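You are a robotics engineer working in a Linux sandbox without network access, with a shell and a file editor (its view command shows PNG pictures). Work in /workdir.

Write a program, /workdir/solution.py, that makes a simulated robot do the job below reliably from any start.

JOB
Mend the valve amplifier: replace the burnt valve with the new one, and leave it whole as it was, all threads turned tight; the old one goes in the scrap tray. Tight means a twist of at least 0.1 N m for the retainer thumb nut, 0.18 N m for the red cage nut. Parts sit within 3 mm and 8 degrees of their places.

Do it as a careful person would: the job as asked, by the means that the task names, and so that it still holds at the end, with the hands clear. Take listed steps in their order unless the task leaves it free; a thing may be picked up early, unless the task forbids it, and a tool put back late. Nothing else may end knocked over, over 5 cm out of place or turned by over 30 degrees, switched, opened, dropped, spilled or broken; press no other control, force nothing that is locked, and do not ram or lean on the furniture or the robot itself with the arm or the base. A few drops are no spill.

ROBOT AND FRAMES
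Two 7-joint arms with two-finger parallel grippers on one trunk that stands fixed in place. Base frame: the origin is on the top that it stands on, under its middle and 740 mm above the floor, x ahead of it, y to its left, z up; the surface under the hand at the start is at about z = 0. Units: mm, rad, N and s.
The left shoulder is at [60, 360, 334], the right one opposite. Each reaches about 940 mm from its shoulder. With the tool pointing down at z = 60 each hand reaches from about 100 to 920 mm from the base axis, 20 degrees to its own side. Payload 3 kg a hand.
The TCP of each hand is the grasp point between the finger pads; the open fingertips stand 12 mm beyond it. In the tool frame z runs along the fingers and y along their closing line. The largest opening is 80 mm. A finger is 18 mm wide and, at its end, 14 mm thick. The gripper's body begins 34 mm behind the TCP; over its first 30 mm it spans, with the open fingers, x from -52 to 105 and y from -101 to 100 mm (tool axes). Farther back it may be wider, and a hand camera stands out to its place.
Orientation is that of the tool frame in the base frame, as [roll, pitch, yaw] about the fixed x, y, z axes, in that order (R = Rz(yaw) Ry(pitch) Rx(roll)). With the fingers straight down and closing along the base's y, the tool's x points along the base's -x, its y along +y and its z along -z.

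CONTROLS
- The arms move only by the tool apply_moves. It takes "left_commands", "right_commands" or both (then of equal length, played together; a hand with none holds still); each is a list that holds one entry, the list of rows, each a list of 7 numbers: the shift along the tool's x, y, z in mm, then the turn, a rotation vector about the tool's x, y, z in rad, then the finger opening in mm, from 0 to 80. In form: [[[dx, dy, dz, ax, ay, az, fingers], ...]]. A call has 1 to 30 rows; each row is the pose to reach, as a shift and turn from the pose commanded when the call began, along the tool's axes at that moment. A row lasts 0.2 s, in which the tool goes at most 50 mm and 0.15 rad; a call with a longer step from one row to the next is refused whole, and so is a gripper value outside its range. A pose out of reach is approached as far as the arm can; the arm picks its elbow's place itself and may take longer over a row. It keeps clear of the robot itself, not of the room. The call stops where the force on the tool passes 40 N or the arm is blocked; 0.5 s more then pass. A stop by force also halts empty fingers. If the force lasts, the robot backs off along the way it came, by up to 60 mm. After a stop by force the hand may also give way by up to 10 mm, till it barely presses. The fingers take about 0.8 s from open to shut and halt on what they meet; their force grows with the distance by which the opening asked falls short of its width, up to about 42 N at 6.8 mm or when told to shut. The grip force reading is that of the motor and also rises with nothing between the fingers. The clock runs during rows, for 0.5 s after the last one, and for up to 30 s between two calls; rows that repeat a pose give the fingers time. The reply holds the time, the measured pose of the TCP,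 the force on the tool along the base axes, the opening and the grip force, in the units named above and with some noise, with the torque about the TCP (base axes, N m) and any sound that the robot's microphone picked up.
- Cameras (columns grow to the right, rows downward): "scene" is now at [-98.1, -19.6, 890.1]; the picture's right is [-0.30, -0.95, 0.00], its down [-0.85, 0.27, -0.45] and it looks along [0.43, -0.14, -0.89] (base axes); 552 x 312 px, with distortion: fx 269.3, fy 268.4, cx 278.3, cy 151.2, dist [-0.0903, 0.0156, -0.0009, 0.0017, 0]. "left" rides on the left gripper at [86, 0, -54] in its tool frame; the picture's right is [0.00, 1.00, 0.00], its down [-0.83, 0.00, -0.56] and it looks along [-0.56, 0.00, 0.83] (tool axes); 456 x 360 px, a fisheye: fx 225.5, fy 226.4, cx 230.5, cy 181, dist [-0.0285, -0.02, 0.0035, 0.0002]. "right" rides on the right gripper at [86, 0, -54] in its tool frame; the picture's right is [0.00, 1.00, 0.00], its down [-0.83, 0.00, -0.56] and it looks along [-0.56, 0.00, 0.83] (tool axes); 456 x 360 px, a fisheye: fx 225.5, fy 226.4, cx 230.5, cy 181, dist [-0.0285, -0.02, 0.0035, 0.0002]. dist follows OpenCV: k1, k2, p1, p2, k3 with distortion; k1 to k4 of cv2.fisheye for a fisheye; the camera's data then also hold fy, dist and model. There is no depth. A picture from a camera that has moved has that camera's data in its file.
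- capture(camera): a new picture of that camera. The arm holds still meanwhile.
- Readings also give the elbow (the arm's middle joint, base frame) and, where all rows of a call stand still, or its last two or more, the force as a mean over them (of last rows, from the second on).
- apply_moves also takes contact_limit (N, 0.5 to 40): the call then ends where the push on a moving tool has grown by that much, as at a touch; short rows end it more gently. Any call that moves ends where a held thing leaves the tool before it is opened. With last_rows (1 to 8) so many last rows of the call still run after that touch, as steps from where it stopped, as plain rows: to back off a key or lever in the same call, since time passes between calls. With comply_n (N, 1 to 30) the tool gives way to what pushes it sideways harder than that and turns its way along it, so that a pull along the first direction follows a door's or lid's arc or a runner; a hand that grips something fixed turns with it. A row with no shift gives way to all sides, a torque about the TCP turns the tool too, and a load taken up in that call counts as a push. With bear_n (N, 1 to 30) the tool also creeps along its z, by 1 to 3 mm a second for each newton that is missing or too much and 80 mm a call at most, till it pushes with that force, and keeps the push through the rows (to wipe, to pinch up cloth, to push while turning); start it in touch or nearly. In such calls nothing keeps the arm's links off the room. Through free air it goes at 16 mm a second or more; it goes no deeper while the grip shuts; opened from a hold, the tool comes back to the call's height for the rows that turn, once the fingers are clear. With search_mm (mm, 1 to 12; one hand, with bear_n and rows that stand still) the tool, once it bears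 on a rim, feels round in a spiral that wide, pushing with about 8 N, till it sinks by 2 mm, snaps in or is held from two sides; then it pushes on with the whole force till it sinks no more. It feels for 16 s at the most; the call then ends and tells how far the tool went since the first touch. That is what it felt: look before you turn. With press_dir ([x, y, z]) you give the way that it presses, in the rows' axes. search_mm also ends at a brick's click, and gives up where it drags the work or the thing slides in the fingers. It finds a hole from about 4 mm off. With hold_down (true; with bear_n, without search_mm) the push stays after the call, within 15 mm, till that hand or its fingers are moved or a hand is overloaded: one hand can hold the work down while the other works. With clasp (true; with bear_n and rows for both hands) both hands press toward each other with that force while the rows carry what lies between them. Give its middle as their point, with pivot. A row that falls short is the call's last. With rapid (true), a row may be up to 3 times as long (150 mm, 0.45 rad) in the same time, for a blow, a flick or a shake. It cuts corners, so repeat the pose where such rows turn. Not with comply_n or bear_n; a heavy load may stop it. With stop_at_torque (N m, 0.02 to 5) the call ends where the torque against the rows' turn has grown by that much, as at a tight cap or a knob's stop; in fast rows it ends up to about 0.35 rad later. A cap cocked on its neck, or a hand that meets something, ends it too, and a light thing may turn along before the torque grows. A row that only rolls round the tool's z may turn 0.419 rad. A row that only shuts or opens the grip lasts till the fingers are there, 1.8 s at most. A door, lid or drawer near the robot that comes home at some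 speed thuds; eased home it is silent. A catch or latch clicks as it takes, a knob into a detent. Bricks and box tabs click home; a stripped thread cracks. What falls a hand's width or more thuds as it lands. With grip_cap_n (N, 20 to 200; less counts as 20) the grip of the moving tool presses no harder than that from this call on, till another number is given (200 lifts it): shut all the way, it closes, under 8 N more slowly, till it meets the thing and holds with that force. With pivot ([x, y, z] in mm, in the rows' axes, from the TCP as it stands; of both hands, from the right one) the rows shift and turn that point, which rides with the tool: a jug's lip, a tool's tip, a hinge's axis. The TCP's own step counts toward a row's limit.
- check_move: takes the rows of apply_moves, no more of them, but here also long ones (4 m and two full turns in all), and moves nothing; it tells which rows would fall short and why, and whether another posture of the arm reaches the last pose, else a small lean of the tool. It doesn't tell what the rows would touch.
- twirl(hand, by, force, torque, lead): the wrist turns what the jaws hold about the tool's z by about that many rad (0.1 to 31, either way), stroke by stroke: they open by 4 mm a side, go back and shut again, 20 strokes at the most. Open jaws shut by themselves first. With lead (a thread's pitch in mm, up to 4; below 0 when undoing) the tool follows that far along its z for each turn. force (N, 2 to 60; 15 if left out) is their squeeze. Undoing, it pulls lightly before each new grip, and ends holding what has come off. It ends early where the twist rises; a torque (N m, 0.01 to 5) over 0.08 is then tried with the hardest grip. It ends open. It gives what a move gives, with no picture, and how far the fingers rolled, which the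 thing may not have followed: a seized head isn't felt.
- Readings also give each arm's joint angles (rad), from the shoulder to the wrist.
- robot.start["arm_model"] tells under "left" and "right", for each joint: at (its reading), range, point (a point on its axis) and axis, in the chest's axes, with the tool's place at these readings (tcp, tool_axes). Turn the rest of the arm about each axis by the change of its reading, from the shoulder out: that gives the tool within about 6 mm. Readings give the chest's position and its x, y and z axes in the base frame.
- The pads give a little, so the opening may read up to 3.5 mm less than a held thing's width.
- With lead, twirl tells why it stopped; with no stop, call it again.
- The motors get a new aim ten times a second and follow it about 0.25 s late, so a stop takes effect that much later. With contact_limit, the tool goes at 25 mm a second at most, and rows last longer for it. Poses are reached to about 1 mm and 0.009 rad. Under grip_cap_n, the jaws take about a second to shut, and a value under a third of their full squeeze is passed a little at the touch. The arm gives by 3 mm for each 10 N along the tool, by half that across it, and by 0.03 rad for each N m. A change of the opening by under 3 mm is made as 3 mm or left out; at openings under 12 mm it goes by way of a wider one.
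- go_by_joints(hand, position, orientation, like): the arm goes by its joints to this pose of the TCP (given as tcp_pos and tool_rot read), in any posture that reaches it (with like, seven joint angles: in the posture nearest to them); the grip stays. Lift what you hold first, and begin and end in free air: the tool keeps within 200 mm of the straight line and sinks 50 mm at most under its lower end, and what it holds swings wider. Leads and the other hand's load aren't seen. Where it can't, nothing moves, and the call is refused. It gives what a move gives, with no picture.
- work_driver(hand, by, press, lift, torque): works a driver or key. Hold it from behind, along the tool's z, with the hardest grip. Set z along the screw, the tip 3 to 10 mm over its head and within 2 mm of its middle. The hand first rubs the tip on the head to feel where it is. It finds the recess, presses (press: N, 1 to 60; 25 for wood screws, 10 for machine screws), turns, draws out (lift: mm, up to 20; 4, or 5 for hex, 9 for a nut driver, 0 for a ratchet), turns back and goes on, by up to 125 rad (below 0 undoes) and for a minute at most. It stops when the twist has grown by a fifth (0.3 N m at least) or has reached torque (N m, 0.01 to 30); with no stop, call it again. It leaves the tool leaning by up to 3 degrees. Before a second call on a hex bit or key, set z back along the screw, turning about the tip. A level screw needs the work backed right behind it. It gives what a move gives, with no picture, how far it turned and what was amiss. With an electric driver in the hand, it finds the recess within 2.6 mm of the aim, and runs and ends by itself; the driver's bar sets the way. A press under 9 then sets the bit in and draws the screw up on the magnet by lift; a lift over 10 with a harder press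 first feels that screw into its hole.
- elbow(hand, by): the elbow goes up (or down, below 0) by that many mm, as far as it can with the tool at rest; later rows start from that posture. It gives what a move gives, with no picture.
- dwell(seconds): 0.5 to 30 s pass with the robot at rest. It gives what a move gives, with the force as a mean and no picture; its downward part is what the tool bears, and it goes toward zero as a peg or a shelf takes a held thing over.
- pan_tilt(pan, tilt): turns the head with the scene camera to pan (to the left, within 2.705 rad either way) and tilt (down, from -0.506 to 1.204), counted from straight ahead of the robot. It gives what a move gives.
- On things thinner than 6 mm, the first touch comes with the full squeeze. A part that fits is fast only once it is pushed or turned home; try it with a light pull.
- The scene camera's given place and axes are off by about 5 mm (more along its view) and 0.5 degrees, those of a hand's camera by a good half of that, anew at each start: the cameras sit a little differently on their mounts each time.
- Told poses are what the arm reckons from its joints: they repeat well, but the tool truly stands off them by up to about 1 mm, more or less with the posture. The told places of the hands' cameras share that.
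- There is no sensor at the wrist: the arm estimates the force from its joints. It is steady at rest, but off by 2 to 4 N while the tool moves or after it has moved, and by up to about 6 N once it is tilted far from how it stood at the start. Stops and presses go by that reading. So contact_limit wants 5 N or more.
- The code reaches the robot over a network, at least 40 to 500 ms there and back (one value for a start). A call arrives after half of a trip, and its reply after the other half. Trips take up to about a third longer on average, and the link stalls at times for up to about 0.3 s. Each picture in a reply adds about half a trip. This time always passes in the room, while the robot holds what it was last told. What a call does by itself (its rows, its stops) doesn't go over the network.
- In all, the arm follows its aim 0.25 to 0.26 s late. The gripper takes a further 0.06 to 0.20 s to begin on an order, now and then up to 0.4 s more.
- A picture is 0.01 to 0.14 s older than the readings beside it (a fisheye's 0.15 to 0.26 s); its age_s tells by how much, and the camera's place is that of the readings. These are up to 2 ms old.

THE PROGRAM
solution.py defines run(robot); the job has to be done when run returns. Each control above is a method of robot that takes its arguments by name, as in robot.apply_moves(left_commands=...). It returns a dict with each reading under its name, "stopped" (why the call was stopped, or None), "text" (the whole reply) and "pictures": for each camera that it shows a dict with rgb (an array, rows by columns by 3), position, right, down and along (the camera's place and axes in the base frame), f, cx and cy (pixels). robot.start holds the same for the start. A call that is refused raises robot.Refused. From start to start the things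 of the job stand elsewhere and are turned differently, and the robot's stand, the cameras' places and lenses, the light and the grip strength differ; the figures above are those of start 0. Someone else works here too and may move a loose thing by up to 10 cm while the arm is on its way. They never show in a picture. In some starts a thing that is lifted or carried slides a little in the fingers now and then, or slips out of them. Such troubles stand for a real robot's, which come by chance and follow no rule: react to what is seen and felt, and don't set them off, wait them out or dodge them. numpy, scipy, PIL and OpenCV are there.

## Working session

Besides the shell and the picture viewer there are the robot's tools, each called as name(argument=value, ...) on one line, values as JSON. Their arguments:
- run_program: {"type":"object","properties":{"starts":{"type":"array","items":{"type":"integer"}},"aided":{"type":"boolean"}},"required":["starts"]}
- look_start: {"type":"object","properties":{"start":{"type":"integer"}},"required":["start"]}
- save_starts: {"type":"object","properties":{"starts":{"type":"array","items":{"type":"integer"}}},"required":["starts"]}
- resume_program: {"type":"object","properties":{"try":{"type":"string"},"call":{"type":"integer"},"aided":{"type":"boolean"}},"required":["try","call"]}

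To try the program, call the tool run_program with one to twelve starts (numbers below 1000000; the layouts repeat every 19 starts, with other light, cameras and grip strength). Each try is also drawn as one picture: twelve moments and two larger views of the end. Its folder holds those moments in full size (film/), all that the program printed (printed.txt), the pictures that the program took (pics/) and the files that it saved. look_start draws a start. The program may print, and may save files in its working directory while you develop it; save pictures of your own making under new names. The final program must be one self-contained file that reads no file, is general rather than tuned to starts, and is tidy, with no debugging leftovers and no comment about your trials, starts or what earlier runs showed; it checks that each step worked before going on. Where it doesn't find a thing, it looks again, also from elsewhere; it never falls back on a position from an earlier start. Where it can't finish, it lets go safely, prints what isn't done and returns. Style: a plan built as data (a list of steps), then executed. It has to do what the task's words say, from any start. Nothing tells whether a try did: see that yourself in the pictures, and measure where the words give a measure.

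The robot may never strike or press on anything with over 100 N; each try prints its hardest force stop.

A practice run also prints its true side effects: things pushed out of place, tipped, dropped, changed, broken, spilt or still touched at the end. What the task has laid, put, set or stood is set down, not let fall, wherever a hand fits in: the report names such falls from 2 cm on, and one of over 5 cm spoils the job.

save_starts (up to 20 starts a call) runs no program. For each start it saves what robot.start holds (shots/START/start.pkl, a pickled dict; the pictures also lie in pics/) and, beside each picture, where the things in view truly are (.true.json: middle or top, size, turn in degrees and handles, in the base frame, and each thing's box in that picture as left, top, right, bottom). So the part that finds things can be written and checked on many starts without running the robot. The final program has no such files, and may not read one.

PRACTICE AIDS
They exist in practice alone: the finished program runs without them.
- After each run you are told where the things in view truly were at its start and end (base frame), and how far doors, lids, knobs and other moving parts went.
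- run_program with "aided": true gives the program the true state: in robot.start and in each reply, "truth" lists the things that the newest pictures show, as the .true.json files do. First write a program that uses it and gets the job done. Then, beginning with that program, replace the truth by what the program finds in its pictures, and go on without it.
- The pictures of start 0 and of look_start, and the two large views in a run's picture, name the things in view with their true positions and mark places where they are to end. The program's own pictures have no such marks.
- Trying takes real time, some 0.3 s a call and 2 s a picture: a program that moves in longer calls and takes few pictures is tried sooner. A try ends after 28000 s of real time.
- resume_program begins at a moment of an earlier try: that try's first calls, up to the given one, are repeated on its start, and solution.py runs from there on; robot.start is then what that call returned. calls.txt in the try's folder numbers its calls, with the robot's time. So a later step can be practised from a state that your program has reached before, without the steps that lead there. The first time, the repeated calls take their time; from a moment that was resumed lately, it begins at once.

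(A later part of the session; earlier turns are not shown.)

```bash
cd /workdir; cat src/e_bench.py
```

```text
# ---------------------------------------------------------------- looking and getting about

class Bench:
    """What is known of the bench, and the ways to look at it and to move over it."""

    RIGHT_REST = (vec(300, -600, 400), pointing_down(0), [-0.22, -0.79, -0.44, 2.53, -0.31, 1.36, -0.48])
    ELSEWHERE = [vec(0, 0, 0), vec(0, 130, 0), vec(0, -130, 0), vec(-110, 0, 0), vec(110, 0, 0)]
    GROUNDS = np.arange(0, 170, 7.5)        # the heights at which a fallen thing may have come to rest

    def __init__(self, robot):
        self.robot = robot
        self.left, self.right = Hand(robot, "left"), Hand(robot, "right")
        self.parts = make_parts()
        self.burnt, self.new = Valve("burnt valve"), Valve("new valve")
        self.mount = np.zeros(6)
        self.post, self.yaw = None, 0.0
        self.tray, self.tray_rim = None, np.zeros((0, 3))
        self.leaflets = np.zeros((0, 3))
        self.table, self.room = None, None
        self.load = None            # the part or valve that is being carried
        self.side_grip = None       # how the left hand holds a valve, unless from the top
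        self.close_views = []
        self.mishaps = 0

    def at(self, back, left, z=0.0):
        return self.post + turn(UP * self.yaw) @ vec(back, left, z)

    def amplifier(self):
        body = CHASSIS if self.parts["cage"].lying else np.vstack([CHASSIS, CLOSED_CAGE])
        return body @ turn(UP * self.yaw).T + self.post

    def obstacles(self, but=None):
        known = [self.leaflets, self.tray_rim] + ([] if self.post is None else [self.amplifier()])
        return np.vstack(known + [part.body(*part.lying) for part in self.parts.values()
                                  if part.lying and part is not but])

    def shape(self):
        """The left hand and its load, as points in the tool's axes."""
        if isinstance(self.load, Part):
            load = [self.load.underside]
        elif self.load:
            load = [plate(-60, 60, 0, 0, 45) if self.side_grip else plate(0, 0, 0, 0, TOP_GRIP)]
        else:
            load = []
        return np.vstack([hand_points(self.left.opening), *load])

    def floor(self):
        return functools.partial(Terrain(self.obstacles()).floor, self.shape())

    def roomy(self, position, axes):
        """Whether a pose keeps the wrist off the shoulder and the hand out of the unknown room behind the leaflet."""
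        points, wrist = position + self.shape() @ axes.T, position - 280 * axes[:, 2]
        return (np.linalg.norm(wrist - SHOULDERS["left"]) > Hand.FOLDED - 10
                and (self.post is None or ((points - self.post) @ heading(self.yaw)).max() < 400))

    def routes(self, position, axes):
        """Ways to a pose over all that is in the way, the best first: round tall things if that stays lower."""
        floor = self.floor()
        routes = {bow: self.left.route(position, axes, floor, bow) for bow in (0, 0.12, -0.12, 0.24, -0.24)}
        cost = {bow: np.mean([point[2] for point, _ in route]) + 120 * abs(bow) for bow, route in routes.items()}
        return [routes[bow] for bow in sorted(cost, key=cost.get)]

    def way_to(self, position, axes):
        """The best route that the arm can follow, if there is one."""
        routes = self.routes(position, axes)[:3] if self.roomy(position, axes) else []
        return next(filter(self.left.reaches, routes), None)

    def move(self, position, axes):
        routes = self.routes(position, axes)
        self.left.follow(next(filter(self.left.reaches, routes), routes[0]))

    def move_to_first(self, poses):
        """Go to the first of the poses that the arm can get to. Returns it, or None."""
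        for pose in itertools.islice(poses, 12):
            route = self.way_to(*pose)
            if route:
                self.left.follow(route)
                return pose
        return None

    def view(self):
        return View(self.left.picture(), self.mount)

    def overlook(self, point, height, yaw=None):
        """A view from straight above a point, the hand turned and raised as the room and its reach ask.
        After each mishap it prefers another side."""
        if yaw is None:
            far = apart(point, SHOULDERS["left"]) > 560
            yaw = self.left.bearing(point) - (rad(170) if far else 0)
        floor, poses = self.floor(), []
        for lift, swing in itertools.product((0, 60, 130, 220), np.roll((0, -45, 45, -90, 90, 180), -self.mishaps)):
            axes = pointing_down(yaw + rad(swing), rad(15))
            position = level(point, height + lift) - axes @ CAMERA
            if (self.left.can_turn_to(yaw + rad(swing), position) and position[2] > floor(position, axes)
                    and self.roomy(position, axes)):
                poses.append((position, axes))
        self.move_to_first(poses)
        return self.view()

    def search(self, name, around, height, finder):
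        """What the finder makes of the first view, from above a place or from beside it, that shows the thing."""
        for offset in self.ELSEWHERE:
            found = finder(self.overlook(around + offset, height), around + offset / 2)
            if found:
                return found
        raise Trouble(f"the {name} is not found")

    def note_leaflets(self, view, around):
        """Whatever is pale behind the amplifier counts as a tall card that leans back."""
        feet = pale_things(view, around)
        behind = (feet - self.post) @ heading(self.yaw)
        feet = feet[(behind > 148) & (behind < 270)]
        self.leaflets = np.vstack([self.leaflets, columns(feet, 265, 0.33 * heading(self.yaw))])

    def likely_amplifiers(self):
        yield from red_spots(View(self.robot.start["pictures"]["scene"]))
        self.left.travel(vec(330, 560, 420), pointing_down(0), 400)
        for pan in (0.0, 0.5, -0.5):
            self.robot.pan_tilt(pan=pan, tilt=1.05)
            yield from red_spots(View(self.robot.capture(camera="scene")["pictures"]["scene"]))

    def sight_closed_amplifier(self, view, around, reach):
        """The red nut's top and the amplifier's yaw, if the view shows the nut on the cage."""
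        nut, cage = self.parts["red cage nut"], self.parts["cage"]
        for top, _ in nut.sightings(view, level(around, nut.seated + nut.top), reach):
            for _, yaw in cage.sightings(view, level(top, cage.seated + cage.top), 6, rad(-90), rad(80)):
                return top, yaw + rad(90)
        return None

    def find_amplifier(self):
        self.right.travel(*self.RIGHT_REST[:2])
        for guess in self.likely_amplifiers():
            first = self.overlook(guess, 410, 0.0)
            found = self.sight_closed_amplifier(first, guess, 60)
            if found:
                break
        else:
            raise Trouble("the amplifier is not found")
        top, self.yaw = found
        self.post = level(top, 0)
        low, high = self.left.yaw_range(top)
        pictures = [first.picture]
        for share, height, overhead in ((0.95, 300, True), (0.75, 215, False), (0.55, 300, True),
                                        (0.35, 400, True), (0.2, 215, False), (0.1, 300, True)):
            axes = pointing_down(low + share * (high - low), rad(15) * overhead)
            if self.move_to_first([(level(top, height) - axes @ CAMERA * overhead, axes)]):
                pictures.append(self.left.picture())
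        self.mount, top = calibrate(pictures, self.parts["red cage nut"], top)
        self.post = level(top, 0)
        found = self.sight_closed_amplifier(View(first.picture, self.mount), top, 10)
        if not found:
            raise Trouble("the cage is not seen well enough")
        self.yaw = found[1]

    def look_round(self):
        """Find the leaflet, the free room on the table and the scrap tray."""
        for side in (self.at(110, -250), self.at(140, 370)):
            view = self.overlook(side, 460)
            self.note_leaflets(view, side)
        self.table, self.room = free_room(view, self.at(150, 460))
        self.tray = self.at(30, 260)
        self.locate_tray()

    def free_spots(self, handy, size, part=None):
        """Free places on the table near a handy one for a thing of that size, with its yaw, the best first."""
        others, choices = self.obstacles(but=part), []
        for quarters, *shift in itertools.product((0, 1, 2), *[range(-90, 91, 15)] * 2):
            spot, yaw = self.at(*np.add(handy[:2], shift)), self.yaw + handy[2] + rad(90) * quarters
            spine = spot + np.linspace(-0.5, 0.5, 9)[:, None] * (size[0] - size[1]) * heading(yaw)
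            gap = min(self.table.lookup(self.room, spine).min(), off_line(others, spine[0], spine[-1]).min())
            if gap > size[1] / 2 + 8:
                choices.append((min(gap - size[1] / 2, 25) - 0.2 * np.hypot(*shift) - 8 * quarters, spot, yaw))
        return [choice[1:] for choice in sorted(choices, key=lambda choice: -choice[0])]

    def locate_tray(self):
        found = find_tray(self.overlook(self.tray, 380), self.tray, 100)
        self.tray, self.tray_rim = found or self.search(
            "scrap tray", self.tray, 500, lambda view, around: find_tray(view, around, 300))

    def centre_on(self, nut):
        """Look at a nut on its thread and set the amplifier's place by it. Returns the nut's top."""
        top = self.at(0, nut.seat, nut.on_thread + nut.top)
        view = self.overlook(top, top[2] + 140, self.yaw - rad(45))
        found = nut.sightings(view, top, 15) or self.search(
            nut.name, top, 360, lambda view, _: nut.sightings(view, top, 25))
        self.post = self.post + level(found[0][0] - top, 0)
        return found[0][0]

    def square_up(self):
        """Set the amplifier's place and yaw by the two thumb nuts."""
        outer, inner = self.parts["outer thumb nut"], self.parts["inner thumb nut"]
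        middle = self.at(0, SOCKET, outer.seated + outer.top)

        def both(view, around):
            tops = [top for top, _ in outer.sightings(view, around, 110)]
            for pair in itertools.permutations(tops, 2):
                if (abs(apart(*pair) - (inner.seat - outer.seat)) < 3
                        and abs(wrap(angle_of(pair[1] - pair[0]) - rad(90) - self.yaw)) < rad(20)):
                    return [fit_disc(view, top, outer.radius, outer.colour)[0] for top in pair]
            return None

        first, second = self.search("pair of thumb nuts", middle, 315, both)
        self.yaw = angle_of(second - first) - rad(90)
        self.post = level(first + second, 0) / 2 - SOCKET * heading(self.yaw + rad(90))

    def twins(self, thing):
        """Where the things are that could be taken for this one."""
        if isinstance(thing, Valve):
            return [other.lying[0] for other in (self.burnt, self.new) if other is not thing and other.lying]
        return [other.lying[0] if other.lying else self.at(0, other.seat, other.seated + other.top)
                for other in self.parts.values() if other is not thing and other.size == thing.size]

    def sight(self, part, view, reach, doubt):
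        """A standing part's place in a view, near where it was."""
        found = part.sightings(view, part.lying[0], reach, part.lying[1], doubt)
        return [sighting for sighting in found if all(apart(sighting[0], twin) > 10 for twin in self.twins(part))]

    def views_round(self, point, height, base):
        return [self.overlook(point + base * vec(*offset, 0), height) for offset in ((-0.5, 1), (-0.5, -1), (0, 0))]

    def shunned(self, thing, mistaken=()):
        """Points at which a loose thing cannot be."""
        spread = solid((-0.3 * thing.size[1], 0.3 * thing.size[1]), (-0.3 * thing.size[1], 0.3 * thing.size[1]), 0)
        return np.vstack([self.leaflets, *(place + spread + UP * rise for place in [*self.twins(thing), *mistaken]
                                           for rise in (-15, 0, 15))])

    def examine(self, thing, place, ground):
        """How a loose thing lies, from close above a place and a ground that it is thought to be on."""
        self.close_views = self.views_round(place, ground + thing.height + 115 + thing.size[0], 20 + thing.size[0] / 4)
        on_table = ground < 9 and apart(place, self.tray) > 70
        seen = find_loose(thing, self.close_views, place, 18, [0] if on_table else ground + np.arange(-8, 9, 2),
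                          self.shunned(thing))
        return seen if seen.score > thing.least_score else None

    def seek(self, thing, places, grounds):
        """Find a loose thing: where it was last, or else by wide views over the places and a close look at each guess."""
        seen = thing.lying and self.examine(thing, thing.lying[0], thing.lying[0][2] - thing.height)
        mistaken = []
        for place in places:
            views = [] if seen else self.views_round(place, 300 + thing.size[0], 50)
            for _ in range(2 if views else 0):
                guess = find_loose(thing, views, place, 150, grounds, self.shunned(thing, mistaken))
                if guess.score < 0.6 * thing.least_score:
                    break
                seen = self.examine(thing, guess.position, guess.ground)
                if seen:
                    break
                mistaken.append(guess.position)
        if not seen:
            raise Trouble(f"the {thing.name} is not found")
        return seen

    def round_about(self, thing):
        """Places to look for a thing that has strayed."""
        last = thing.lying[0]
        places = [self.at(40, -60), self.at(80, 200), self.at(180, 440), self.at(-110, 0), self.at(20, -230)]
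        return [last] + sorted(places, key=lambda place: apart(place, last))

    def locate_valve(self, valve):
        """Find a loose valve. Returns the points of all that stands near it."""
        if valve.lying:
            seen = self.seek(valve, self.round_about(valve), self.GROUNDS)
        else:
            places = [(20, -230), (-100, -60), (0, 230), (-60, -400), (200, 420)]
            seen = self.seek(valve, [self.at(*place) for place in places], [0])
        valve.lying = seen.position, seen.yaw
        return np.vstack([self.obstacles(), wooden_things(self.close_views[-1], seen.position)])
```

```bash
cd /workdir; cat src/f_job.py
```

```text
# ---------------------------------------------------------------- the work

class Job(Bench):
    """The steps. Each one can be begun again after a mishap, from the state that things are then in."""

    SOCKET_YAW = rad(-52)           # the hand's yaw at the socket, between the studs and clear of the post
    MEETING = vec(450, 0, 400)      # the tips of a valve's pins while it changes hands
    UPRIGHT = np.array([UP, (-1, 0, 0), (0, -1, 0)]).T
    HOLDER_AXES = np.array([-UP, (-1, 0, 0), (0, 1, 0)]).T
    HOLDER_JOINTS = [0.63, -0.26, -0.14, 2.61, 1.92, 1.2, -2.43]
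    GIVER_JOINTS = {1: [0.24, -0.44, -0.05, 2.7, 1.68, 1.4, 0.86], -1: [0.31, -0.44, -0.12, 2.7, 1.67, 1.38, -2.28]}
    ABOVE_MEETING = (MEETING + vec(0, 150, 130), pointing_down(math.pi), [0.5, -0.3, 0, 2.0, 0, 1.45, -2.6])

    # ---- taking and setting down

    def close_on(self, thing, position, width, squeeze=HARDEST):
        """From a pose just short of a thing, go in carefully and grip it."""
        hand = self.left
        hand.settle(hand.aim, hand.aim_axes)
        if hand.feel(position, step=3.5) and np.linalg.norm(hand.pos - position) > 2.5:
            hand.go(position, step=2.5, contact_limit=6)
            if np.linalg.norm(hand.pos - position) > 2.5:
                raise Trouble(f"the fingers meet something on their way to the {thing.name}")
        if not hand.grip(width, squeeze):
            raise Trouble(f"the {thing.name} is not between the fingers")

    def lift(self, thing, height):
        self.load = thing
        self.left.go(self.left.aim + UP * height, step=5)

    def release(self, gap, retreat):
        self.left.resync()
        self.left.fingers(gap)
        self.load = None
        self.left.back_off(retreat, step=12)

    def handiest_yaw(self, part, position, yaw):
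        """The first of the hand's yaws at a part that leaves it room."""
        obstacles = self.obstacles(but=part)
        return max((way for way in part.hand_yaws(yaw) if self.left.can_turn_to(way, position)),
                   key=lambda way: min(10, clearance(position, pointing_down(way), part.gap, obstacles)))

    def parking_poses(self, part):
        """Poses just over free places of the table at which the open hand has room."""
        obstacles, spots = self.obstacles(but=part), self.free_spots(part.parking, part.size, part)
        for least, (spot, yaw) in itertools.product((12, 4), spots):
            position, axes = level(spot, part.standing), pointing_down(yaw)
            if (self.left.can_turn_to(yaw, spot) and self.roomy(position, axes)
                    and clearance(position, axes, part.gap, obstacles) > least):
                yield position + UP * 25, axes

    def park(self, part):
        """Stand the part in the hand on the table."""
        hand = self.left
        for _ in range(3):
            if not self.move_to_first(self.parking_poses(part)):
                break
            spot = level(hand.aim, part.standing)
            hand.feel(spot - UP * 1.5)
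            if hand.pos[2] < part.standing + 12:
                part.lying = level(spot, part.height), hand.yaw
                self.release(part.gap, part.top + 25)
                return
            self.room[apart(self.table.points, spot) < 40] = 0
        raise Trouble(f"there is no free place for the {part.name}")

    def take(self, part):
        """Pick a part up from the table, after a last look that it is still there."""
        hand = self.left
        for _ in range(3):
            self.locate(part)
            place, yaw = part.lying
            position = place - UP * part.top
            hand.opening = part.gap
            self.move(place + UP * 20, pointing_down(self.handiest_yaw(part, position, yaw)))
            if any(apart(seen, place) < 10 for seen, _ in self.sight(part, self.view(), place, 12, rad(4))):
                break
        self.close_on(part, position, part.size[1])
        self.lift(part, 25)

    def lower_onto(self, goal, axes, press):
        """Lower the load onto a post or into a socket. Returns whether it had to feel for the way."""
        hand = self.left
        self.move(level(goal, max(goal[2] + 22, self.floor()(goal, axes))), axes)
        hand.settle(level(goal, hand.aim[2]), axes)
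        if not hand.feel(goal + UP * 20, step=5):
            hand.settle(goal + UP * 20, axes)
        hand.feel(goal - UP * 1.5)
        if hand.pos[2] < goal[2] + 2.5:
            return False
        hand.play([[0] * 7] * 3, bear_n=press, search_mm=4)
        return True

    # ---- cage and retainer

    def lift_off(self, name):
        cover = self.parts[name]
        if not cover.lying:
            self.left.opening = cover.gap
            self.move(self.at(0, cover.seat, 195), pointing_down(self.yaw - rad(90)))
            self.close_on(cover, self.at(0, cover.seat, cover.seated), cover.size[1])
            self.lift(cover, 40)
            self.park(cover)
        self.locate(cover)

    def put_back(self, name):
        cover = self.parts[name]
        self.take(cover)
        self.lower_onto(self.at(0, cover.seat, cover.seated), pointing_down(self.yaw - rad(90)), 7)
        if self.left.pos[2] > cover.seated + 4:
            raise Trouble(f"the {name} does not go down into its place")
        cover.lying = None
        self.release(cover.gap, 50)

    # ---- nuts

    def sweep(self, nut):
        low, high = self.left.yaw_range(self.at(0, nut.seat))
        return (max(low, self.yaw + nut.sweep[0]), min(high, self.yaw + nut.sweep[1])) if nut.sweep else (low, high)

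    def grip_on_thread(self, nut, yaw, squeeze):
        top = self.centre_on(nut)
        self.left.opening = nut.gap
        self.move(top + UP * 22, pointing_down(yaw))
        self.close_on(nut, level(top, max(nut.lowest, nut.on_thread)), nut.size[1], squeeze)

    def turn_nut(self, nut, start, end, squeeze):
        hand = self.left
        hand.wind_back(start, nut.gap, max(nut.lowest, nut.on_thread))
        if not hand.grip(nut.size[1], squeeze):
            raise Trouble(f"the {nut.name} is not between the fingers")
        hand.roll_to(end)
        nut.undone += end - start

    def comes_up(self):
        """Pull lightly on the nut in the fingers. If its thread holds it, ease off again."""
        hand = self.left
        start, goal = hand.aim, hand.pos + UP * 3.5
        hand.go(start + UP * 3.5)
        if hand.pos[2] > goal[2] - 1.3 and not hand.feel(start + UP * 12):
            return True
        hand.go(start)
        return False

    def undo(self, name):
        nut = self.parts[name]
        if not nut.lying:
            low, high = self.sweep(nut)
            self.grip_on_thread(nut, low, HARDEST)
            while not (nut.undone > 4.5 * TURN and self.comes_up()):
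                if nut.undone > 10 * TURN:
                    nut.undone = 0.0
                    raise Trouble(f"the {name} does not come off")
                self.turn_nut(nut, low, high, HARDEST)
            self.lift(nut, 10)
            self.park(nut)
        self.locate(nut)

    def start_thread(self, nut):
        hand, (_, high) = self.left, self.sweep(nut)
        self.take(nut)
        goal = self.at(0, nut.seat, nut.on_thread)
        felt_about = self.lower_onto(goal, pointing_down(high), 6)
        if not (felt_about and hand.pos[2] < goal[2] + 2):
            hand.go(hand.pos - UP * 1.5)
            hand.roll_to(high - rad(110))
            if self.comes_up():
                raise Trouble(f"the {nut.name} does not take its thread")
            nut.undone -= rad(110)
        nut.lying = None
        self.release(nut.gap, 25)

    def tighten(self, nut):
        """Turn a nut on by short strokes till the twist is well over the one asked for.
        If the fingers slip before that, a smaller margin has to do."""
        hand, slips = self.left, 0
        for _ in range(22):
            hand.wind_back(self.yaw - rad(45), nut.gap, max(nut.lowest, nut.on_thread))
            tight, seated = hand.twirl(1.4, nut.tight * (1.4 if slips < 2 else 1.1), nut.pitch)
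            nut.undone = max(0, nut.undone - 1.4)
            slips += seated
            if tight:
                return
        raise Trouble(f"the {nut.name} does not come tight")

    def do_up(self, name):
        nut = self.parts[name]
        if nut.lying:
            self.start_thread(nut)
        low, high = self.sweep(nut)
        self.grip_on_thread(nut, high, 20)
        while nut.undone > 0.85 * TURN:
            self.turn_nut(nut, high, max(low, high - nut.undone + 0.8 * TURN), 20)
        self.tighten(nut)
        nut.undone = 0.0
        self.left.back_off(30)

    # ---- valves

    def first_reached(self, valve, grips):
        """The first of the grips that the wrist and the arm allow, with the pose just short of it."""
        poses = [(grip, *grip.pose(*valve.frame())) for grip in grips]
        poses = [(grip, position, axes) for grip, position, axes in poses
                 if self.left.can_turn_to(swing_and_yaw(axes)[1], position) and self.roomy(position, axes)]
        for grip, position, axes in poses[:10]:
            if self.way_to(position, axes):
                return grip
        return None

    def approach_valve(self, valve, grip):
        position, axes = grip.pose(*valve.frame())
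        self.left.opening = grip.gap
        self.move(position - (36 - grip.short) * axes[:, 2], axes)
        return position

    def draw_out(self, valve, obstacles):
        """Pinch a hemmed-in valve high up and draw it along the table into the open."""
        hand = self.left
        pinches = (side_grips(valve, obstacles, (23,), (0, 10, 15, 19.5), 1.5)
                   + side_grips(valve, obstacles, (50, 64), (10, 14, 17), 1.5))
        pinch = self.first_reached(valve, pinches)
        shifts = ways_out(valve, pinch, obstacles) if pinch else []
        if not shifts:
            raise Trouble(f"there is no room for the fingers at the {valve.name}")
        position = self.approach_valve(valve, pinch)
        hand.settle(hand.aim, hand.aim_axes)
        hand.feel(position)
        hand.fingers(pinch.chord - 3.5, grip_cap_n=20)
        shift = next((shift for shift in shifts[:8] if hand.reaches([(position + shift, hand.aim_axes)])), shifts[0])
        hand.feel(position + shift + UP, step=4, limit=12)
        valve.lying = valve.lying[0] + level(hand.pos - position, 0), valve.lying[1]
        self.release(pinch.gap, 30)

    def pick_up(self, valve):
        """Take a lying valve by its glass from the side, and change to a grip from its top."""
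        for _ in range(4):
            obstacles = self.locate_valve(valve)
            grip = self.first_reached(valve, side_grips(valve, obstacles, (55, 50, 60, 65), (0,), 2.5))
            if grip:
                break
            self.draw_out(valve, obstacles)
        else:
            raise Trouble(f"the {valve.name} does not come into the open")
        self.close_on(valve, self.approach_valve(valve, grip), GLASS, 30)
        self.side_grip = grip
        self.lift(valve, 30)
        self.move(self.MEETING + vec(0, 150, 60), pointing_down(rad(-90)))
        square = SideGrip(grip.along, grip.side, 0, 0, grip.short).pose(self.MEETING + vec(0, 90, 0), self.UPRIGHT)
        self.left.swing_to(*square, self.GIVER_JOINTS[grip.side])
        self.right.fingers(52)
        self.right.swing_to(self.MEETING + vec(0, -60, BASE_GRIP), self.HOLDER_AXES, self.HOLDER_JOINTS)
        self.left.settle(*SideGrip(grip.along, grip.side, grip.pitch, 0, grip.short).pose(self.MEETING, self.UPRIGHT))
        self.hold_base()
        self.left.fingers(44)
        self.side_grip = None
        self.left.back_off(40, step=15)
        self.point_down()
        self.take_from_top(rad(-180))

    def point_down(self):
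        """From a level pose at the meeting place, draw the left hand back and turn its fingers down."""
        self.left.go(level(self.MEETING + vec(0, 90, 0), self.left.aim[2]))
        self.left.swing_to(*self.ABOVE_MEETING)

    def hold_base(self):
        self.right.settle(self.MEETING + vec(0, -32, BASE_GRIP), self.HOLDER_AXES)
        self.right.feel(self.MEETING + vec(0, -4, BASE_GRIP), step=4)
        if not self.right.grip(BASE, 30):
            raise Trouble("the right hand misses the valve's base")

    def take_from_top(self, yaw):
        """The left hand takes the upright valve from the right one, which then draws back."""
        position = self.MEETING + UP * TOP_GRIP
        self.left.opening = 42
        self.left.travel(position + UP * 34, pointing_down(yaw), position[2] + 50)
        self.close_on(self.load, position, GLASS)
        self.right.fingers(52)
        self.right.back_off(45, step=15)

    def mark_seen_by_left(self):
        """The mark's heading, counted from the left hand's yaw, as that hand's camera shows it."""
        mark = find_mark(self.view(), self.left.pos - UP * TOP_GRIP, rad(70))
        return None if mark is None else wrap(mark - self.left.yaw)

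    def mark_seen_by_right(self):
        low, high = self.left.yaw_range(self.MEETING)
        for yaw in np.linspace(low, high, 6):
            self.left.roll_to(yaw)
            mark = find_mark(View(self.right.picture()), self.MEETING, rad(48))
            if mark is not None:
                return wrap(mark - yaw)
        return None

    def turn_mark(self):
        """Change the grip until the mark will face the amplifier's front. Returns the hand's yaw for that."""
        hand, wanted = self.left, math.pi - self.SOCKET_YAW
        low, high = hand.yaw_range(self.MEETING)
        for _ in range(4):
            mark = self.mark_seen_by_left()
            if mark is not None and abs(wrap(mark - wanted)) < rad(13):
                return self.yaw + math.pi - mark
            mark = self.mark_seen_by_right() if mark is None else mark
            if mark is None:
                mark = wanted + rad(100)
            facing = min((rad(90), rad(-90)), key=lambda way: abs(wrap(way - mark - (low + high) / 2)))
            hand.roll_to(wrap(facing - mark, (low + high) / 2))
            self.hold_base()
            hand.fingers(42)
            hand.back_off(34, step=12)
            self.take_from_top(facing - wanted)
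        raise Trouble("the valve's mark is not found")

    def rest_right(self):
        if self.right.pos[1] > -300:
            self.right.go(level(self.MEETING + vec(0, -130, 0), self.right.aim[2]))
            self.right.swing_to(*self.RIGHT_REST)

    def lay_down(self, valve, floor):
        """Lay a valve that is held from its top: slanted far over, pins first."""
        hand, slant, obstacles, poses = self.left, rad(54), self.obstacles(), []
        for yaw in np.radians(np.arange(-30, 121, 10)):
            position = (floor + (TOP_GRIP * math.sin(slant) - 38) * heading(yaw)
                        + (TOP_GRIP * math.cos(slant) + 7) * UP)
            axes = pointing_down(yaw, slant)
            room = (min(30, clearance(position, axes, 44, obstacles[obstacles[:, 2] > 35]))
                    + 3 * min(3, clearance(position, axes, 44, obstacles)))
            poses.append((room - abs(yaw - rad(45)), yaw, position, axes))
        for _, yaw, position, axes in sorted(poses, key=lambda pose: -pose[0]):
            if self.way_to(position, axes):
                break
        else:
            raise Trouble(f"the arm cannot lay the {valve.name} down")
        self.move(position + UP * 45, axes)
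        hand.feel(position - UP * 5, limit=6)
        if hand.pos[2] > position[2] + 14:
            raise Trouble(f"the {valve.name} meets something on its way down")
        valve.lying = level(floor, 15), yaw
        self.release(44, 35)

    def scrap_burnt_valve(self):
        valve = self.burnt
        if not valve.lying:
            self.left.opening = 42
            self.move(self.at(0, SOCKET, 175), pointing_down(self.yaw + self.SOCKET_YAW))
            self.close_on(valve, self.at(0, SOCKET, SOCKET_GRIP), GLASS)
            self.lift(valve, 35)
        elif apart(valve.lying[0], self.tray) > 35:
            self.pick_up(valve)
            self.rest_right()
        if self.load:
            self.locate_tray()
            self.lay_down(valve, self.tray)
        self.locate_valve(valve)
        if apart(valve.lying[0], self.tray) > 35:
            raise Trouble("the burnt valve lies beside the tray")

    def fit_new_valve(self):
        hand, goal = self.left, self.at(0, SOCKET, SOCKET_GRIP)
        self.pick_up(self.new)
        yaw = self.turn_mark()
        self.rest_right()
        for twist in (0, rad(9), rad(-9)):
            self.lower_onto(goal + UP, pointing_down(yaw + twist), 10)
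            if hand.pos[2] < goal[2] + 7:
                hand.play([[0] * 7] * 8, bear_n=30)
                if "snap" in hand.reply["text"] or hand.pos[2] < goal[2] + 0.5:
                    self.new.lying = None
                    self.release(42, 55)
                    return
            hand.go(goal + UP * 40, step=8)
        raise Trouble("the new valve does not go into the socket")

    # ---- mishaps

    def lay_flat(self, hand, valve, grip):
        """Lay a valve that is held from the side back where it lay."""
        position, axes = grip.pose(*valve.frame())
        hand.travel(position + UP * 40, axes, 340)
        hand.feel(position - UP * 2)
        hand.fingers(grip.gap)
        hand.back_off(40)

    def free_hands(self):
        """Set down what is held, or note where it fell, and draw back."""
        left, right, load = self.left, self.right, self.load
        if load and not (left.carried_width or right.carried_width):
            fell = left.pos
            seat = self.at(0, getattr(load, "seat", SOCKET))
            in_place = apart(fell, seat) < 8 and load is not self.new
            load.lying = None if in_place else (fell, load.lying[1] if load.lying else left.yaw)
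        if not left.carried_width:
            left.fingers(min(80, left.read("grip_width") + 12))
            left.back_off(30, step=10)
        if not right.carried_width and right.pos[1] > -300:
            right.fingers(52)
            self.rest_right()
        if left.axes[2, 2] > -0.55 and left.pos[2] > 350:
            self.point_down()
        if isinstance(load, Part) and left.carried_width:
            self.park(load)
        elif left.carried_width and self.side_grip:
            self.lay_flat(left, load, self.side_grip)
        elif left.carried_width and load:
            self.lay_down(load, self.free_spots((150, 470, 0), (85, 32))[0][0])
        elif right.carried_width:
            left.travel(self.MEETING + vec(0, 200, 130), pointing_down(0), self.MEETING[2] + 130)
            right.swing_to(*self.RIGHT_REST)
            self.lay_flat(right, load, SideGrip(BASE_GRIP, -1, 0, 0, 4))
            right.travel(*self.RIGHT_REST[:2], 400)
        elif left.carried_width:
            self.release(left.read("grip_width") + 12, 30)
        self.load = self.side_grip = None

    def draw_back(self):
        self.left.go(level(self.left.aim, max(self.left.aim[2], 330)))

    def attempt(self, step, *names):
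        """Do a step, and after a mishap do it again. Returns whether it was done."""
        for self.mishaps in range(4):
            try:
                step(self, *names)
                return True
            except (Trouble, self.robot.Refused) as mishap:
                print(f"Mishap: {mishap}.")
            for _ in range(2):
                try:
                    self.free_hands()
                    break
                except (Trouble, self.robot.Refused) as mishap:
                    print(f"Mishap while freeing the hands: {mishap}.")
            else:
                break
        return False


PLAN = [
    ("find the amplifier", Job.find_amplifier),
    ("find the scrap tray and room for the parts", Job.look_round),
    ("undo the red cage nut", Job.undo, "red cage nut"),
    ("lift off the cage", Job.lift_off, "cage"),
    ("find the thumb nuts", Job.square_up),
    ("undo the outer thumb nut", Job.undo, "outer thumb nut"),
    ("undo the inner thumb nut", Job.undo, "inner thumb nut"),
    ("lift off the retainer", Job.lift_off, "retainer"),
    ("lay the burnt valve in the scrap tray", Job.scrap_burnt_valve),
    ("plug in the new valve", Job.fit_new_valve),
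    ("put the retainer back", Job.put_back, "retainer"),
    ("tighten the outer thumb nut", Job.do_up, "outer thumb nut"),
    ("tighten the inner thumb nut", Job.do_up, "inner thumb nut"),
    ("find the thumb nuts again", Job.square_up),
    ("put the cage back", Job.put_back, "cage"),
    ("tighten the red cage nut", Job.do_up, "red cage nut"),
    ("take the hands clear", Job.draw_back),
]


def run(robot):
    job = Job(robot)
    for number, (_, step, *names) in enumerate(PLAN):
        if not job.attempt(step, *names):
            job.attempt(Job.draw_back)
            print("Not done: " + "; ".join(title for title, *_ in PLAN[number:-1]) + ".")
            return
    print("The amplifier is mended.")
```

```bash
cd /workdir; cat dev/spy.py; echo ------; cat dev/x1.py; echo -----; cat dev/x4.py; echo -----; cat dev/ed.py dev/lg.sh dev/mis.sh; echo ----; cat dev/t27.py; echo; cat dev/lib.py; ls dev; ls; grep -n "def locate" -A32 dev/old/src_019/e_bench.py | head -80
```

```text
# ---- development only
_SEEN = set()
import re as _re, os as _os, pickle as _pickle, time as _time, sys as _sys, traceback as _tb
_run, _print, _JOB, _TRUTH = run, print, [None], {}
_LOG = open('log.txt', 'w', buffering=1)
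def note(*a): _print(*a, file=_LOG)
def print(*a): note('##', *a); _print(*a)
def _where():
    f, names = _sys._getframe(2), []
    while f:
        n = f.f_code.co_name
        if f.f_code.co_filename == _run.__code__.co_filename and n not in ('play', 'follow', 'run', 'attempt', 'view', 'picture', 'call', '<genexpr>', '<lambda>', 'go'): names.append(n)
        f = f.f_back
    return '.'.join(names[::-1])
def _tell(things):
    return [(t['name'].replace('retainer thumb ', '').replace('valve ', ''), [round(c, 1) for c in t['centre']], round(t['yaw']), t['tilt']) for t in things or [] if 'yaw' in t and 'centre' in t and t['name'] in ('valve cage', 'new valve', 'burnt valve', 'red cage nut', 'retainer thumb nut', 'valve retainer', 'valve holding block', 'valve amplifier', 'leaflet')]
class Spy:
    def __init__(s, robot): s.r, s.start, s.Refused, s.n, s.t = robot, robot.start, robot.Refused, 0, 0
    def __getattr__(s, name):
        def call(**kw):
            w = _where(); s.n += 1
            try: r = getattr(s.r, name)(**kw)
            except s.Refused as e: note(s.n, w, name, 'REFUSED', e); raise
            if name == 'capture':
                pic = r['pictures'][kw['camera']]; J = _JOB[0]
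                for t in r.get('truth') or []: _TRUTH[t['name']] = t
                _pickle.dump({'pic': pic, 'truth': r.get('truth'), 'mount': J.mount, 'where': w, 'post': J.post, 'yaw': J.yaw, 'tcp': J.left.pos, 'axes': J.left.axes}, open('c%04d.pkl' % s.n, 'wb'))
                note(s.n, w, 'PIC', kw['camera'], np.round(pic['position']).tolist()); note('      TRUE', _tell(r.get('truth')))
            elif name == 'check_move':
                if 'short' in r['text']: note(s.n, w, 'CHECK', r['text'][:160])
            else:
                h = 'right' if 'right_commands' in kw or kw.get('hand') == 'right' else 'left'
                ax = Rotation.from_euler('xyz', r[h + '_tool_rot']).as_matrix(); sw, yw = swing_and_yaw(ax)
                opt = {k: v for k, v in kw.items() if 'commands' not in k and k not in ('position', 'orientation', 'like', 'hand')}
                note(s.n, 't%.0f' % r['t'], w, h[0].upper(), r[h + '_tcp_pos'], 'yaw %.0f tilt %.0f' % (math.degrees(yw), math.degrees(np.linalg.norm(sw))), 'F', r[h + '_force'], 'Tz', r[h + '_wrist_torque'][2], 'w', r[h + '_grip_width'], r[h + '_grasp_force'], opt or '', ('STOP ' + r['stopped'][:110]) if r['stopped'] else '', ('HEARD ' + str(r['heard'])) if r.get('heard') else '')
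                extra = [l for l in r['text'].splitlines() if l.strip() and not _re.match(r'^(t|left_[a-z_ ]+|right_[a-z_ ]+|chest [a-z]+|head pan, tilt): ', l)]
                key = _re.sub(r'[-0-9.]+', '#', ' '.join(extra))[:120]
                if key not in _SEEN: _SEEN.add(key); note('      TEXT', ' | '.join(extra)[:400])
            return r
        return call
def _watch(owner, name, show):
    inner = getattr(owner, name) if owner else globals()[name]
    def outer(*a, **k):
        out = inner(*a, **k); note('   >', name, show(out, *a)); return out
    setattr(owner, name, outer) if owner else globals().__setitem__(name, outer)
_r = lambda v: None if v is None else np.round(v, 1).tolist()
_watch(None, 'calibrate', lambda o, *a: (_r(o[0][:3]), _r(np.degrees(o[0][3:]) * 10), _r(o[1])))
_watch(None, 'match_outline', lambda o, *a: (_r(o[0]), _r(math.degrees(o[1])), round(o[2], 2)))
_watch(Nut, 'sightings', lambda o, s, *a: (s.name, [_r(p) for p, _ in o]))
_watch(None, 'find_tray', lambda o, *a: o and _r(o[0]))
_watch(None, 'find_mark', lambda o, *a: None if o is None else round(math.degrees(o)))
_watch(Hand, 'twirl', lambda o, *a: o)
_watch(Job, 'first_reached', lambda o, s, v, g: (len(g), o and (o.along, o.side, round(math.degrees(o.pitch)), round(math.degrees(o.lean)), round(o.short, 1))))
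_watch(None, 'ways_out', lambda o, *a: [_r(s) for s in o[:3]])
_watch(Job, 'square_up', lambda o, s: (_r(s.post), _r(math.degrees(s.yaw))))
def run(robot):
    init = Job.__init__
    def keep(self, r): init(self, r); _JOB[0] = self
    Job.__init__ = keep
    if 'prepare' in globals(): prepare()
    t0 = _time.time()
    try: _run(Spy(robot))
    except Exception: note(_tb.format_exc()); _print('CRASH', _tb.format_exc()[-300:])
    note('real', round(_time.time() - t0))
------
def prepare():
    inner = Bench.sight_valve
    def sight_valve(self, valve, view, around, reach):
        m, a, s = inner(self, valve, view, around, reach)
        t = _TRUTH.get(valve.name)
        if t:
            c, az = level(t['centre'], 15), rad(t['yaw'] + 88)
            if apart(c, around) < reach * 1.3:
                if apart(c, m) > 6 or abs(wrap(a - az)) > rad(10) or s < 0.39:
                    note('   > OVERRIDE', _r(m), _r(c), round(s, 2)); return c, az, 0.6
            else: return m, a, 0.0
        return m, a, s
    Bench.sight_valve = sight_valve
-----
import random
_ALL=[]
def _truth_now(self):
    r=self.robot.capture(camera='left'); return r.get('truth') or []
def drops(self):
    rng=random.Random(int(self.post[0]*1000+self.post[1]*77))
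    hand=self.left
    for name,tname in (('retainer','valve retainer'),('outer thumb nut','retainer thumb nut'),('inner thumb nut','retainer thumb nut'),('red cage nut','red cage nut')):
        part=self.parts[name]
        for k in range(3):
            try:
                self.take(part)
                goal=self.at(0,part.seat,part.seated); axes=pointing_down(self.yaw-rad(90))
                route=self.routes(level(goal,max(goal[2]+22,self.floor()(goal,axes))),axes)[0]
                n=rng.randint(4,len(route)-3)
                rows=[hand.row_to(*p) for p in route[:n+2]][:30]
                for r in rows[-3:]: r[6]=part.size[1]+14
                hand.carried_width=None; hand.play(rows); self.load=None
                fell=hand.pos; hand.back_off(30)
                others=[o.lying[0] for o in self.parts.values() if o is not part and o.lying]
                part.lying=None
                self.overlook(fell,380); T=[t for t in _truth_now(self) if t['name']==tname and all(apart(vec(*t['centre']),o)>6 for o in others)]
                if not T: note('DROP',name,'from',_r(fell-self.post),'unseen'); break
                t=T[0]; c=vec(*t['centre'])
                note('DROP',name,'from',_r(route[n-1][0]-self.post),'to',_r(c-self.post),'tilt',t['tilt'],'yaw',t['yaw'])
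                part.lying=level(c,c[2]+part.height/2),rad(t['yaw'])
                if t['tilt']<5 and c[2]<9.5 and apart(c,self.tray)>90: continue
                self.overlook(c,c[2]+130); self.overlook(c+vec(-60,0,0),c[2]+170); self.overlook(c+vec(0,70,0),c[2]+170)
                break
            except Trouble as e:
                note('DROP failed',name,e); self.free_hands(); break
PLAN[8:-1]=[('drops',drops)]
-----
A,B,C,D,Eb,F=['/workdir/src/'+x for x in ('a_core.py','b_vis.py','c_room.py','d_things.py','e_bench.py','f_job.py')]
def sub(f,a,b,n=1):
    s=open(f).read(); assert s.count(a)>=1,(f,a); assert n==0 or s.count(a)==n,(f,a,s.count(a)); open(f,'w').write(s.replace(a,b))
def cut(f,a,b,new):
    s=open(f).read(); i=s.index(a); j=s.index(b,i+1); open(f,'w').write(s[:i]+new+s[j:])
#!/bin/bash
# lg.sh run from to : compact log between call numbers
awk -v a=$2 -v b=$3 '{ if ($1 ~ /^[0-9]+$/) n=$1+0; if (n>=a && n<=b) print }' /workdir/runs/$1/log.txt | grep -v "^      TRUE" | sed -e 's/np.float64//; s/\.move\.travel/.mv/; s/overlook/ov/; s/fit_new_valve/fnv/; s/scrap_burnt_valve/sbv/; s/locate_valve/lv/; s/valve_guesses/vg/; s/can_move.reaches CHECK left hand would fall short/CHK/; s/STOP stopped in /STOP /; s/(left hand): //; s/the force on the tool changed by as much as was asked.*/touch/; s/; the commanded pose.*//; s/{.contact_limit.: \([0-9]*\)}/CL\1/; s/{.grip_cap_n.: \([0-9]*\)}/cap\1/; s/{.stop_at_torque.: 0.75}//; s/, / /g; s/ tilt 0 / /' | cut -c1-${4:-170}
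#!/bin/bash
# mis.sh run nth before : lines before the nth mishap
awk -v k=${2:-1} -v b=${3:-3} '!/^      TRUE/{l[++n]=$0} /^## Mishap/{c++; if(c==k){for(i=n-b;i<=n;i++) print l[i]; exit}}' /workdir/runs/$1/log.txt | sed -e 's/\.move\b/.mv/; s/overlook/ov/; s/fit_new_valve/fnv/; s/scrap_burnt_valve/sbv/; s/locate_valve/lv/; s/STOP stopped in /STOP /; s/(left hand): //; s/; the commanded pose.*//; s/(the readings.*//; s/{.contact_limit.: \([0-9]*\)}/CL\1/; s/{.grip_cap_n.: \([0-9]*\)}/cap\1/; s/{.stop_at_torque.: 0.75}//; s/, / /g; s/ tilt 0 / /' | cut -c1-${4:-200}
----
exec(open('dev/lib.py').read())
P=make_parts(); N={'retainer':'retainer','outer':'outer thumb nut','inner':'inner thumb nut','red':'red cage nut'}
for run in sorted(glob.glob('runs/019_*')):
    L=open(run+'/log.txt').read().splitlines()
    for i,l in enumerate(L):
        if l.startswith('DROP') and ' to [' in l:
            pics=[]
            for m in L[i+1:]:
                if m.startswith('DROP') or 'take' in m: break
                if ' PIC ' in m: pics.append(int(m.split()[0]))
            if len(pics)<3: continue
            rel=vec(*eval(l.split(' to ')[1].split(' tilt')[0])); part=P[N[l.split()[1]]]
            ds=[ld(f'{run}/c{n:04d}.pkl') for n in pics[:3]]; c=ds[0]['post']+rel; V=[View(d['pic'],d['mount']) for d in ds]
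            t0=time.time(); g=find_loose(part,V,c+vec(30,40,0),150,Bench.GROUNDS,np.zeros((0,3))); t1=time.time()-t0
            out=[]; A=part.aspects
            for k,a in enumerate(A):
                part.aspects=[a]; s=find_loose(part,V,c,18,g.ground+np.arange(-8,9,2),np.zeros((0,3)))
                out.append('%d: %.2f %s g%.0f y%.0f'%(k,s.score,np.round(s.position-c)[:2].astype(int),s.ground,math.degrees(s.yaw)))
            part.aspects=A
            print(run[-2:],l.split()[1],'z%d'%rel[2],'t'+l.split('tilt ')[1],'| wide %.2f'%g.score,np.round(g.position-c).astype(int),'%.0fs |'%t1,' | '.join(out))

import glob,pickle,sys,time,json
for _f in sorted(glob.glob('/workdir/src/[a-f]_*.py')): exec(compile(open(_f).read(),_f,'exec'))
def ld(f): return pickle.load(open(f,'rb'))
def tr(d,name): return [t for t in d['truth'] or [] if t['name']==name]
aid.py
cam.py
core.py
e1.py
e2.py
e3.py
e4.py
e5.py
e6.py
e7.py
e8.py
e9.py
ed.py
fake.py
kin.py
layouts.pkl
lg.sh
lib.py
lib0.py
log.py
m1.png
m2.png
mis.sh
mk.sh
mont.py
mounts011.pkl
o.png
old
ov1.png
ov2.png
overview.py
room.py
show.py
spy.py
t1.py
t10.py
t11.py
t12.py
t13.py
t14.py
t15.py
t16.py
t17.py
t18.py
t19.py
t2.py
t20.py
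t21.py
t22.py
t23.py
t24.py
t25.py
t26.py
t27.py
t3.py
t4.py
t5.py
t6.py
t7.py
t8.py
t9.py
vis.py
x1.py
x2.py
x3.py
x4.py
__pycache__
dev
pics
runs
shots
solution.py
src
start0
175:    def locate_tray(self):
176-        found = find_tray(self.overlook(self.tray, 380), self.tray, 100)
177-        self.tray, self.tray_rim = found or self.search(
178-            "scrap tray", self.tray, 500, lambda view, around: find_tray(view, around, 300))
179-
180-    def centre_on(self, nut):
181-        """Look at a nut on its thread and set the amplifier's place by it. Returns the nut's top."""
182-        top = self.at(0, nut.seat, nut.on_thread + nut.top)
183-        view = self.overlook(top, top[2] + 140, self.yaw - rad(45))
184-        found = nut.sightings(view, top, 15) or self.search(
185-            nut.name, top, 360, lambda view, _: nut.sightings(view, top, 25))
186-        self.post = self.post + level(found[0][0] - top, 0)
187-        return found[0][0]
188-
189-    def square_up(self):
190-        """Set the amplifier's place and yaw by the two thumb nuts."""
191-        outer, inner = self.parts["outer thumb nut"], self.parts["inner thumb nut"]
192-        middle = self.at(0, SOCKET, outer.seated + outer.top)
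193-
194-        def both(view, around):
195-            tops = [top for top, _ in outer.sightings(view, around, 110)]
196-            for pair in itertools.permutations(tops, 2):
197-                if (abs(apart(*pair) - (inner.seat - outer.seat)) < 3
198-                        and abs(wrap(angle_of(pair[1] - pair[0]) - rad(90) - self.yaw)) < rad(20)):
199-                    return [fit_disc(view, top, outer.radius, outer.colour)[0] for top in pair]
200-            return None
201-
202-        first, second = self.search("pair of thumb nuts", middle, 315, both)
203-        self.yaw = angle_of(second - first) - rad(90)
204-        self.post = level(first + second, 0) / 2 - SOCKET * heading(self.yaw + rad(90))
205-
206-    def sight(self, part, view, around, reach, doubt):
207-        """A loose part's place in a view, leaving out its twin."""
--
212:    def locate(self, part):
213-        """Find a loose part again: from close above where it was, and if it is not there, from farther off."""
214-        for _ in range(3):
215-            position, yaw = part.lying
216-            view = self.overlook(position, part.height + 110 + 0.6 * part.size[0], yaw)
217-            found = self.sight(part, view, position, 15, rad(8))
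218-            if found:
219-                part.lying = found[0]
220-                return
221-            part.lying = self.search(part.name, position, part.height + 300,
222-                                     lambda view, around: self.sight(part, view, around, 140, rad(90)))[0]
223-        raise Trouble(f"the {part.name} is not seen well enough")
224-
225-    def sight_valve(self, valve, view, around, reach):
226-        """The likeliest place of a lying valve in a view; the new one is not looked for in the scrap tray."""
227-        shunned = self.obstacles()
228-        shunned = shunned[shunned[:, 2] < 60]
229-        if valve is self.new:
230-            shunned = np.vstack([shunned, self.tray + solid((-50, 50), (-50, 50), 4)])
231-        return find_valve(view, around, reach, shunned)
232-
233-    def valve_guesses(self, valve):
234-        """Where a loose valve was last, then what wide views from there and from round the amplifier show."""
235-        places = [self.at(20, -230), self.at(-100, -60), self.at(0, 230), self.at(-60, -400), self.at(200, 420)]
236-        if valve.lying:
237-            yield valve.lying[0]
238-            places.insert(0, valve.lying[0])
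239-        for place in places:
240-            middle, _, score = self.sight_valve(valve, self.overlook(place, 400), place, 190)
241-            if score > 0.3:
242-                yield middle
243-
244:    def locate_valve(self, valve):
245-        """Find a loose valve from close above. Returns the points of all that stands near it."""
246-        for guess in self.valve_guesses(valve):
247-            view = self.overlook(guess, 230)
248-            middle, angle, score = self.sight_valve(valve, view, guess, 25)
249-            if score > 0.38:
250-                valve.lying = middle, angle
251-                near = np.vstack([self.obstacles(), wooden_things(view, middle)])
252-                return near[apart(near, middle) < 260]
253-        raise Trouble(f"the {valve.name} is not found")
```

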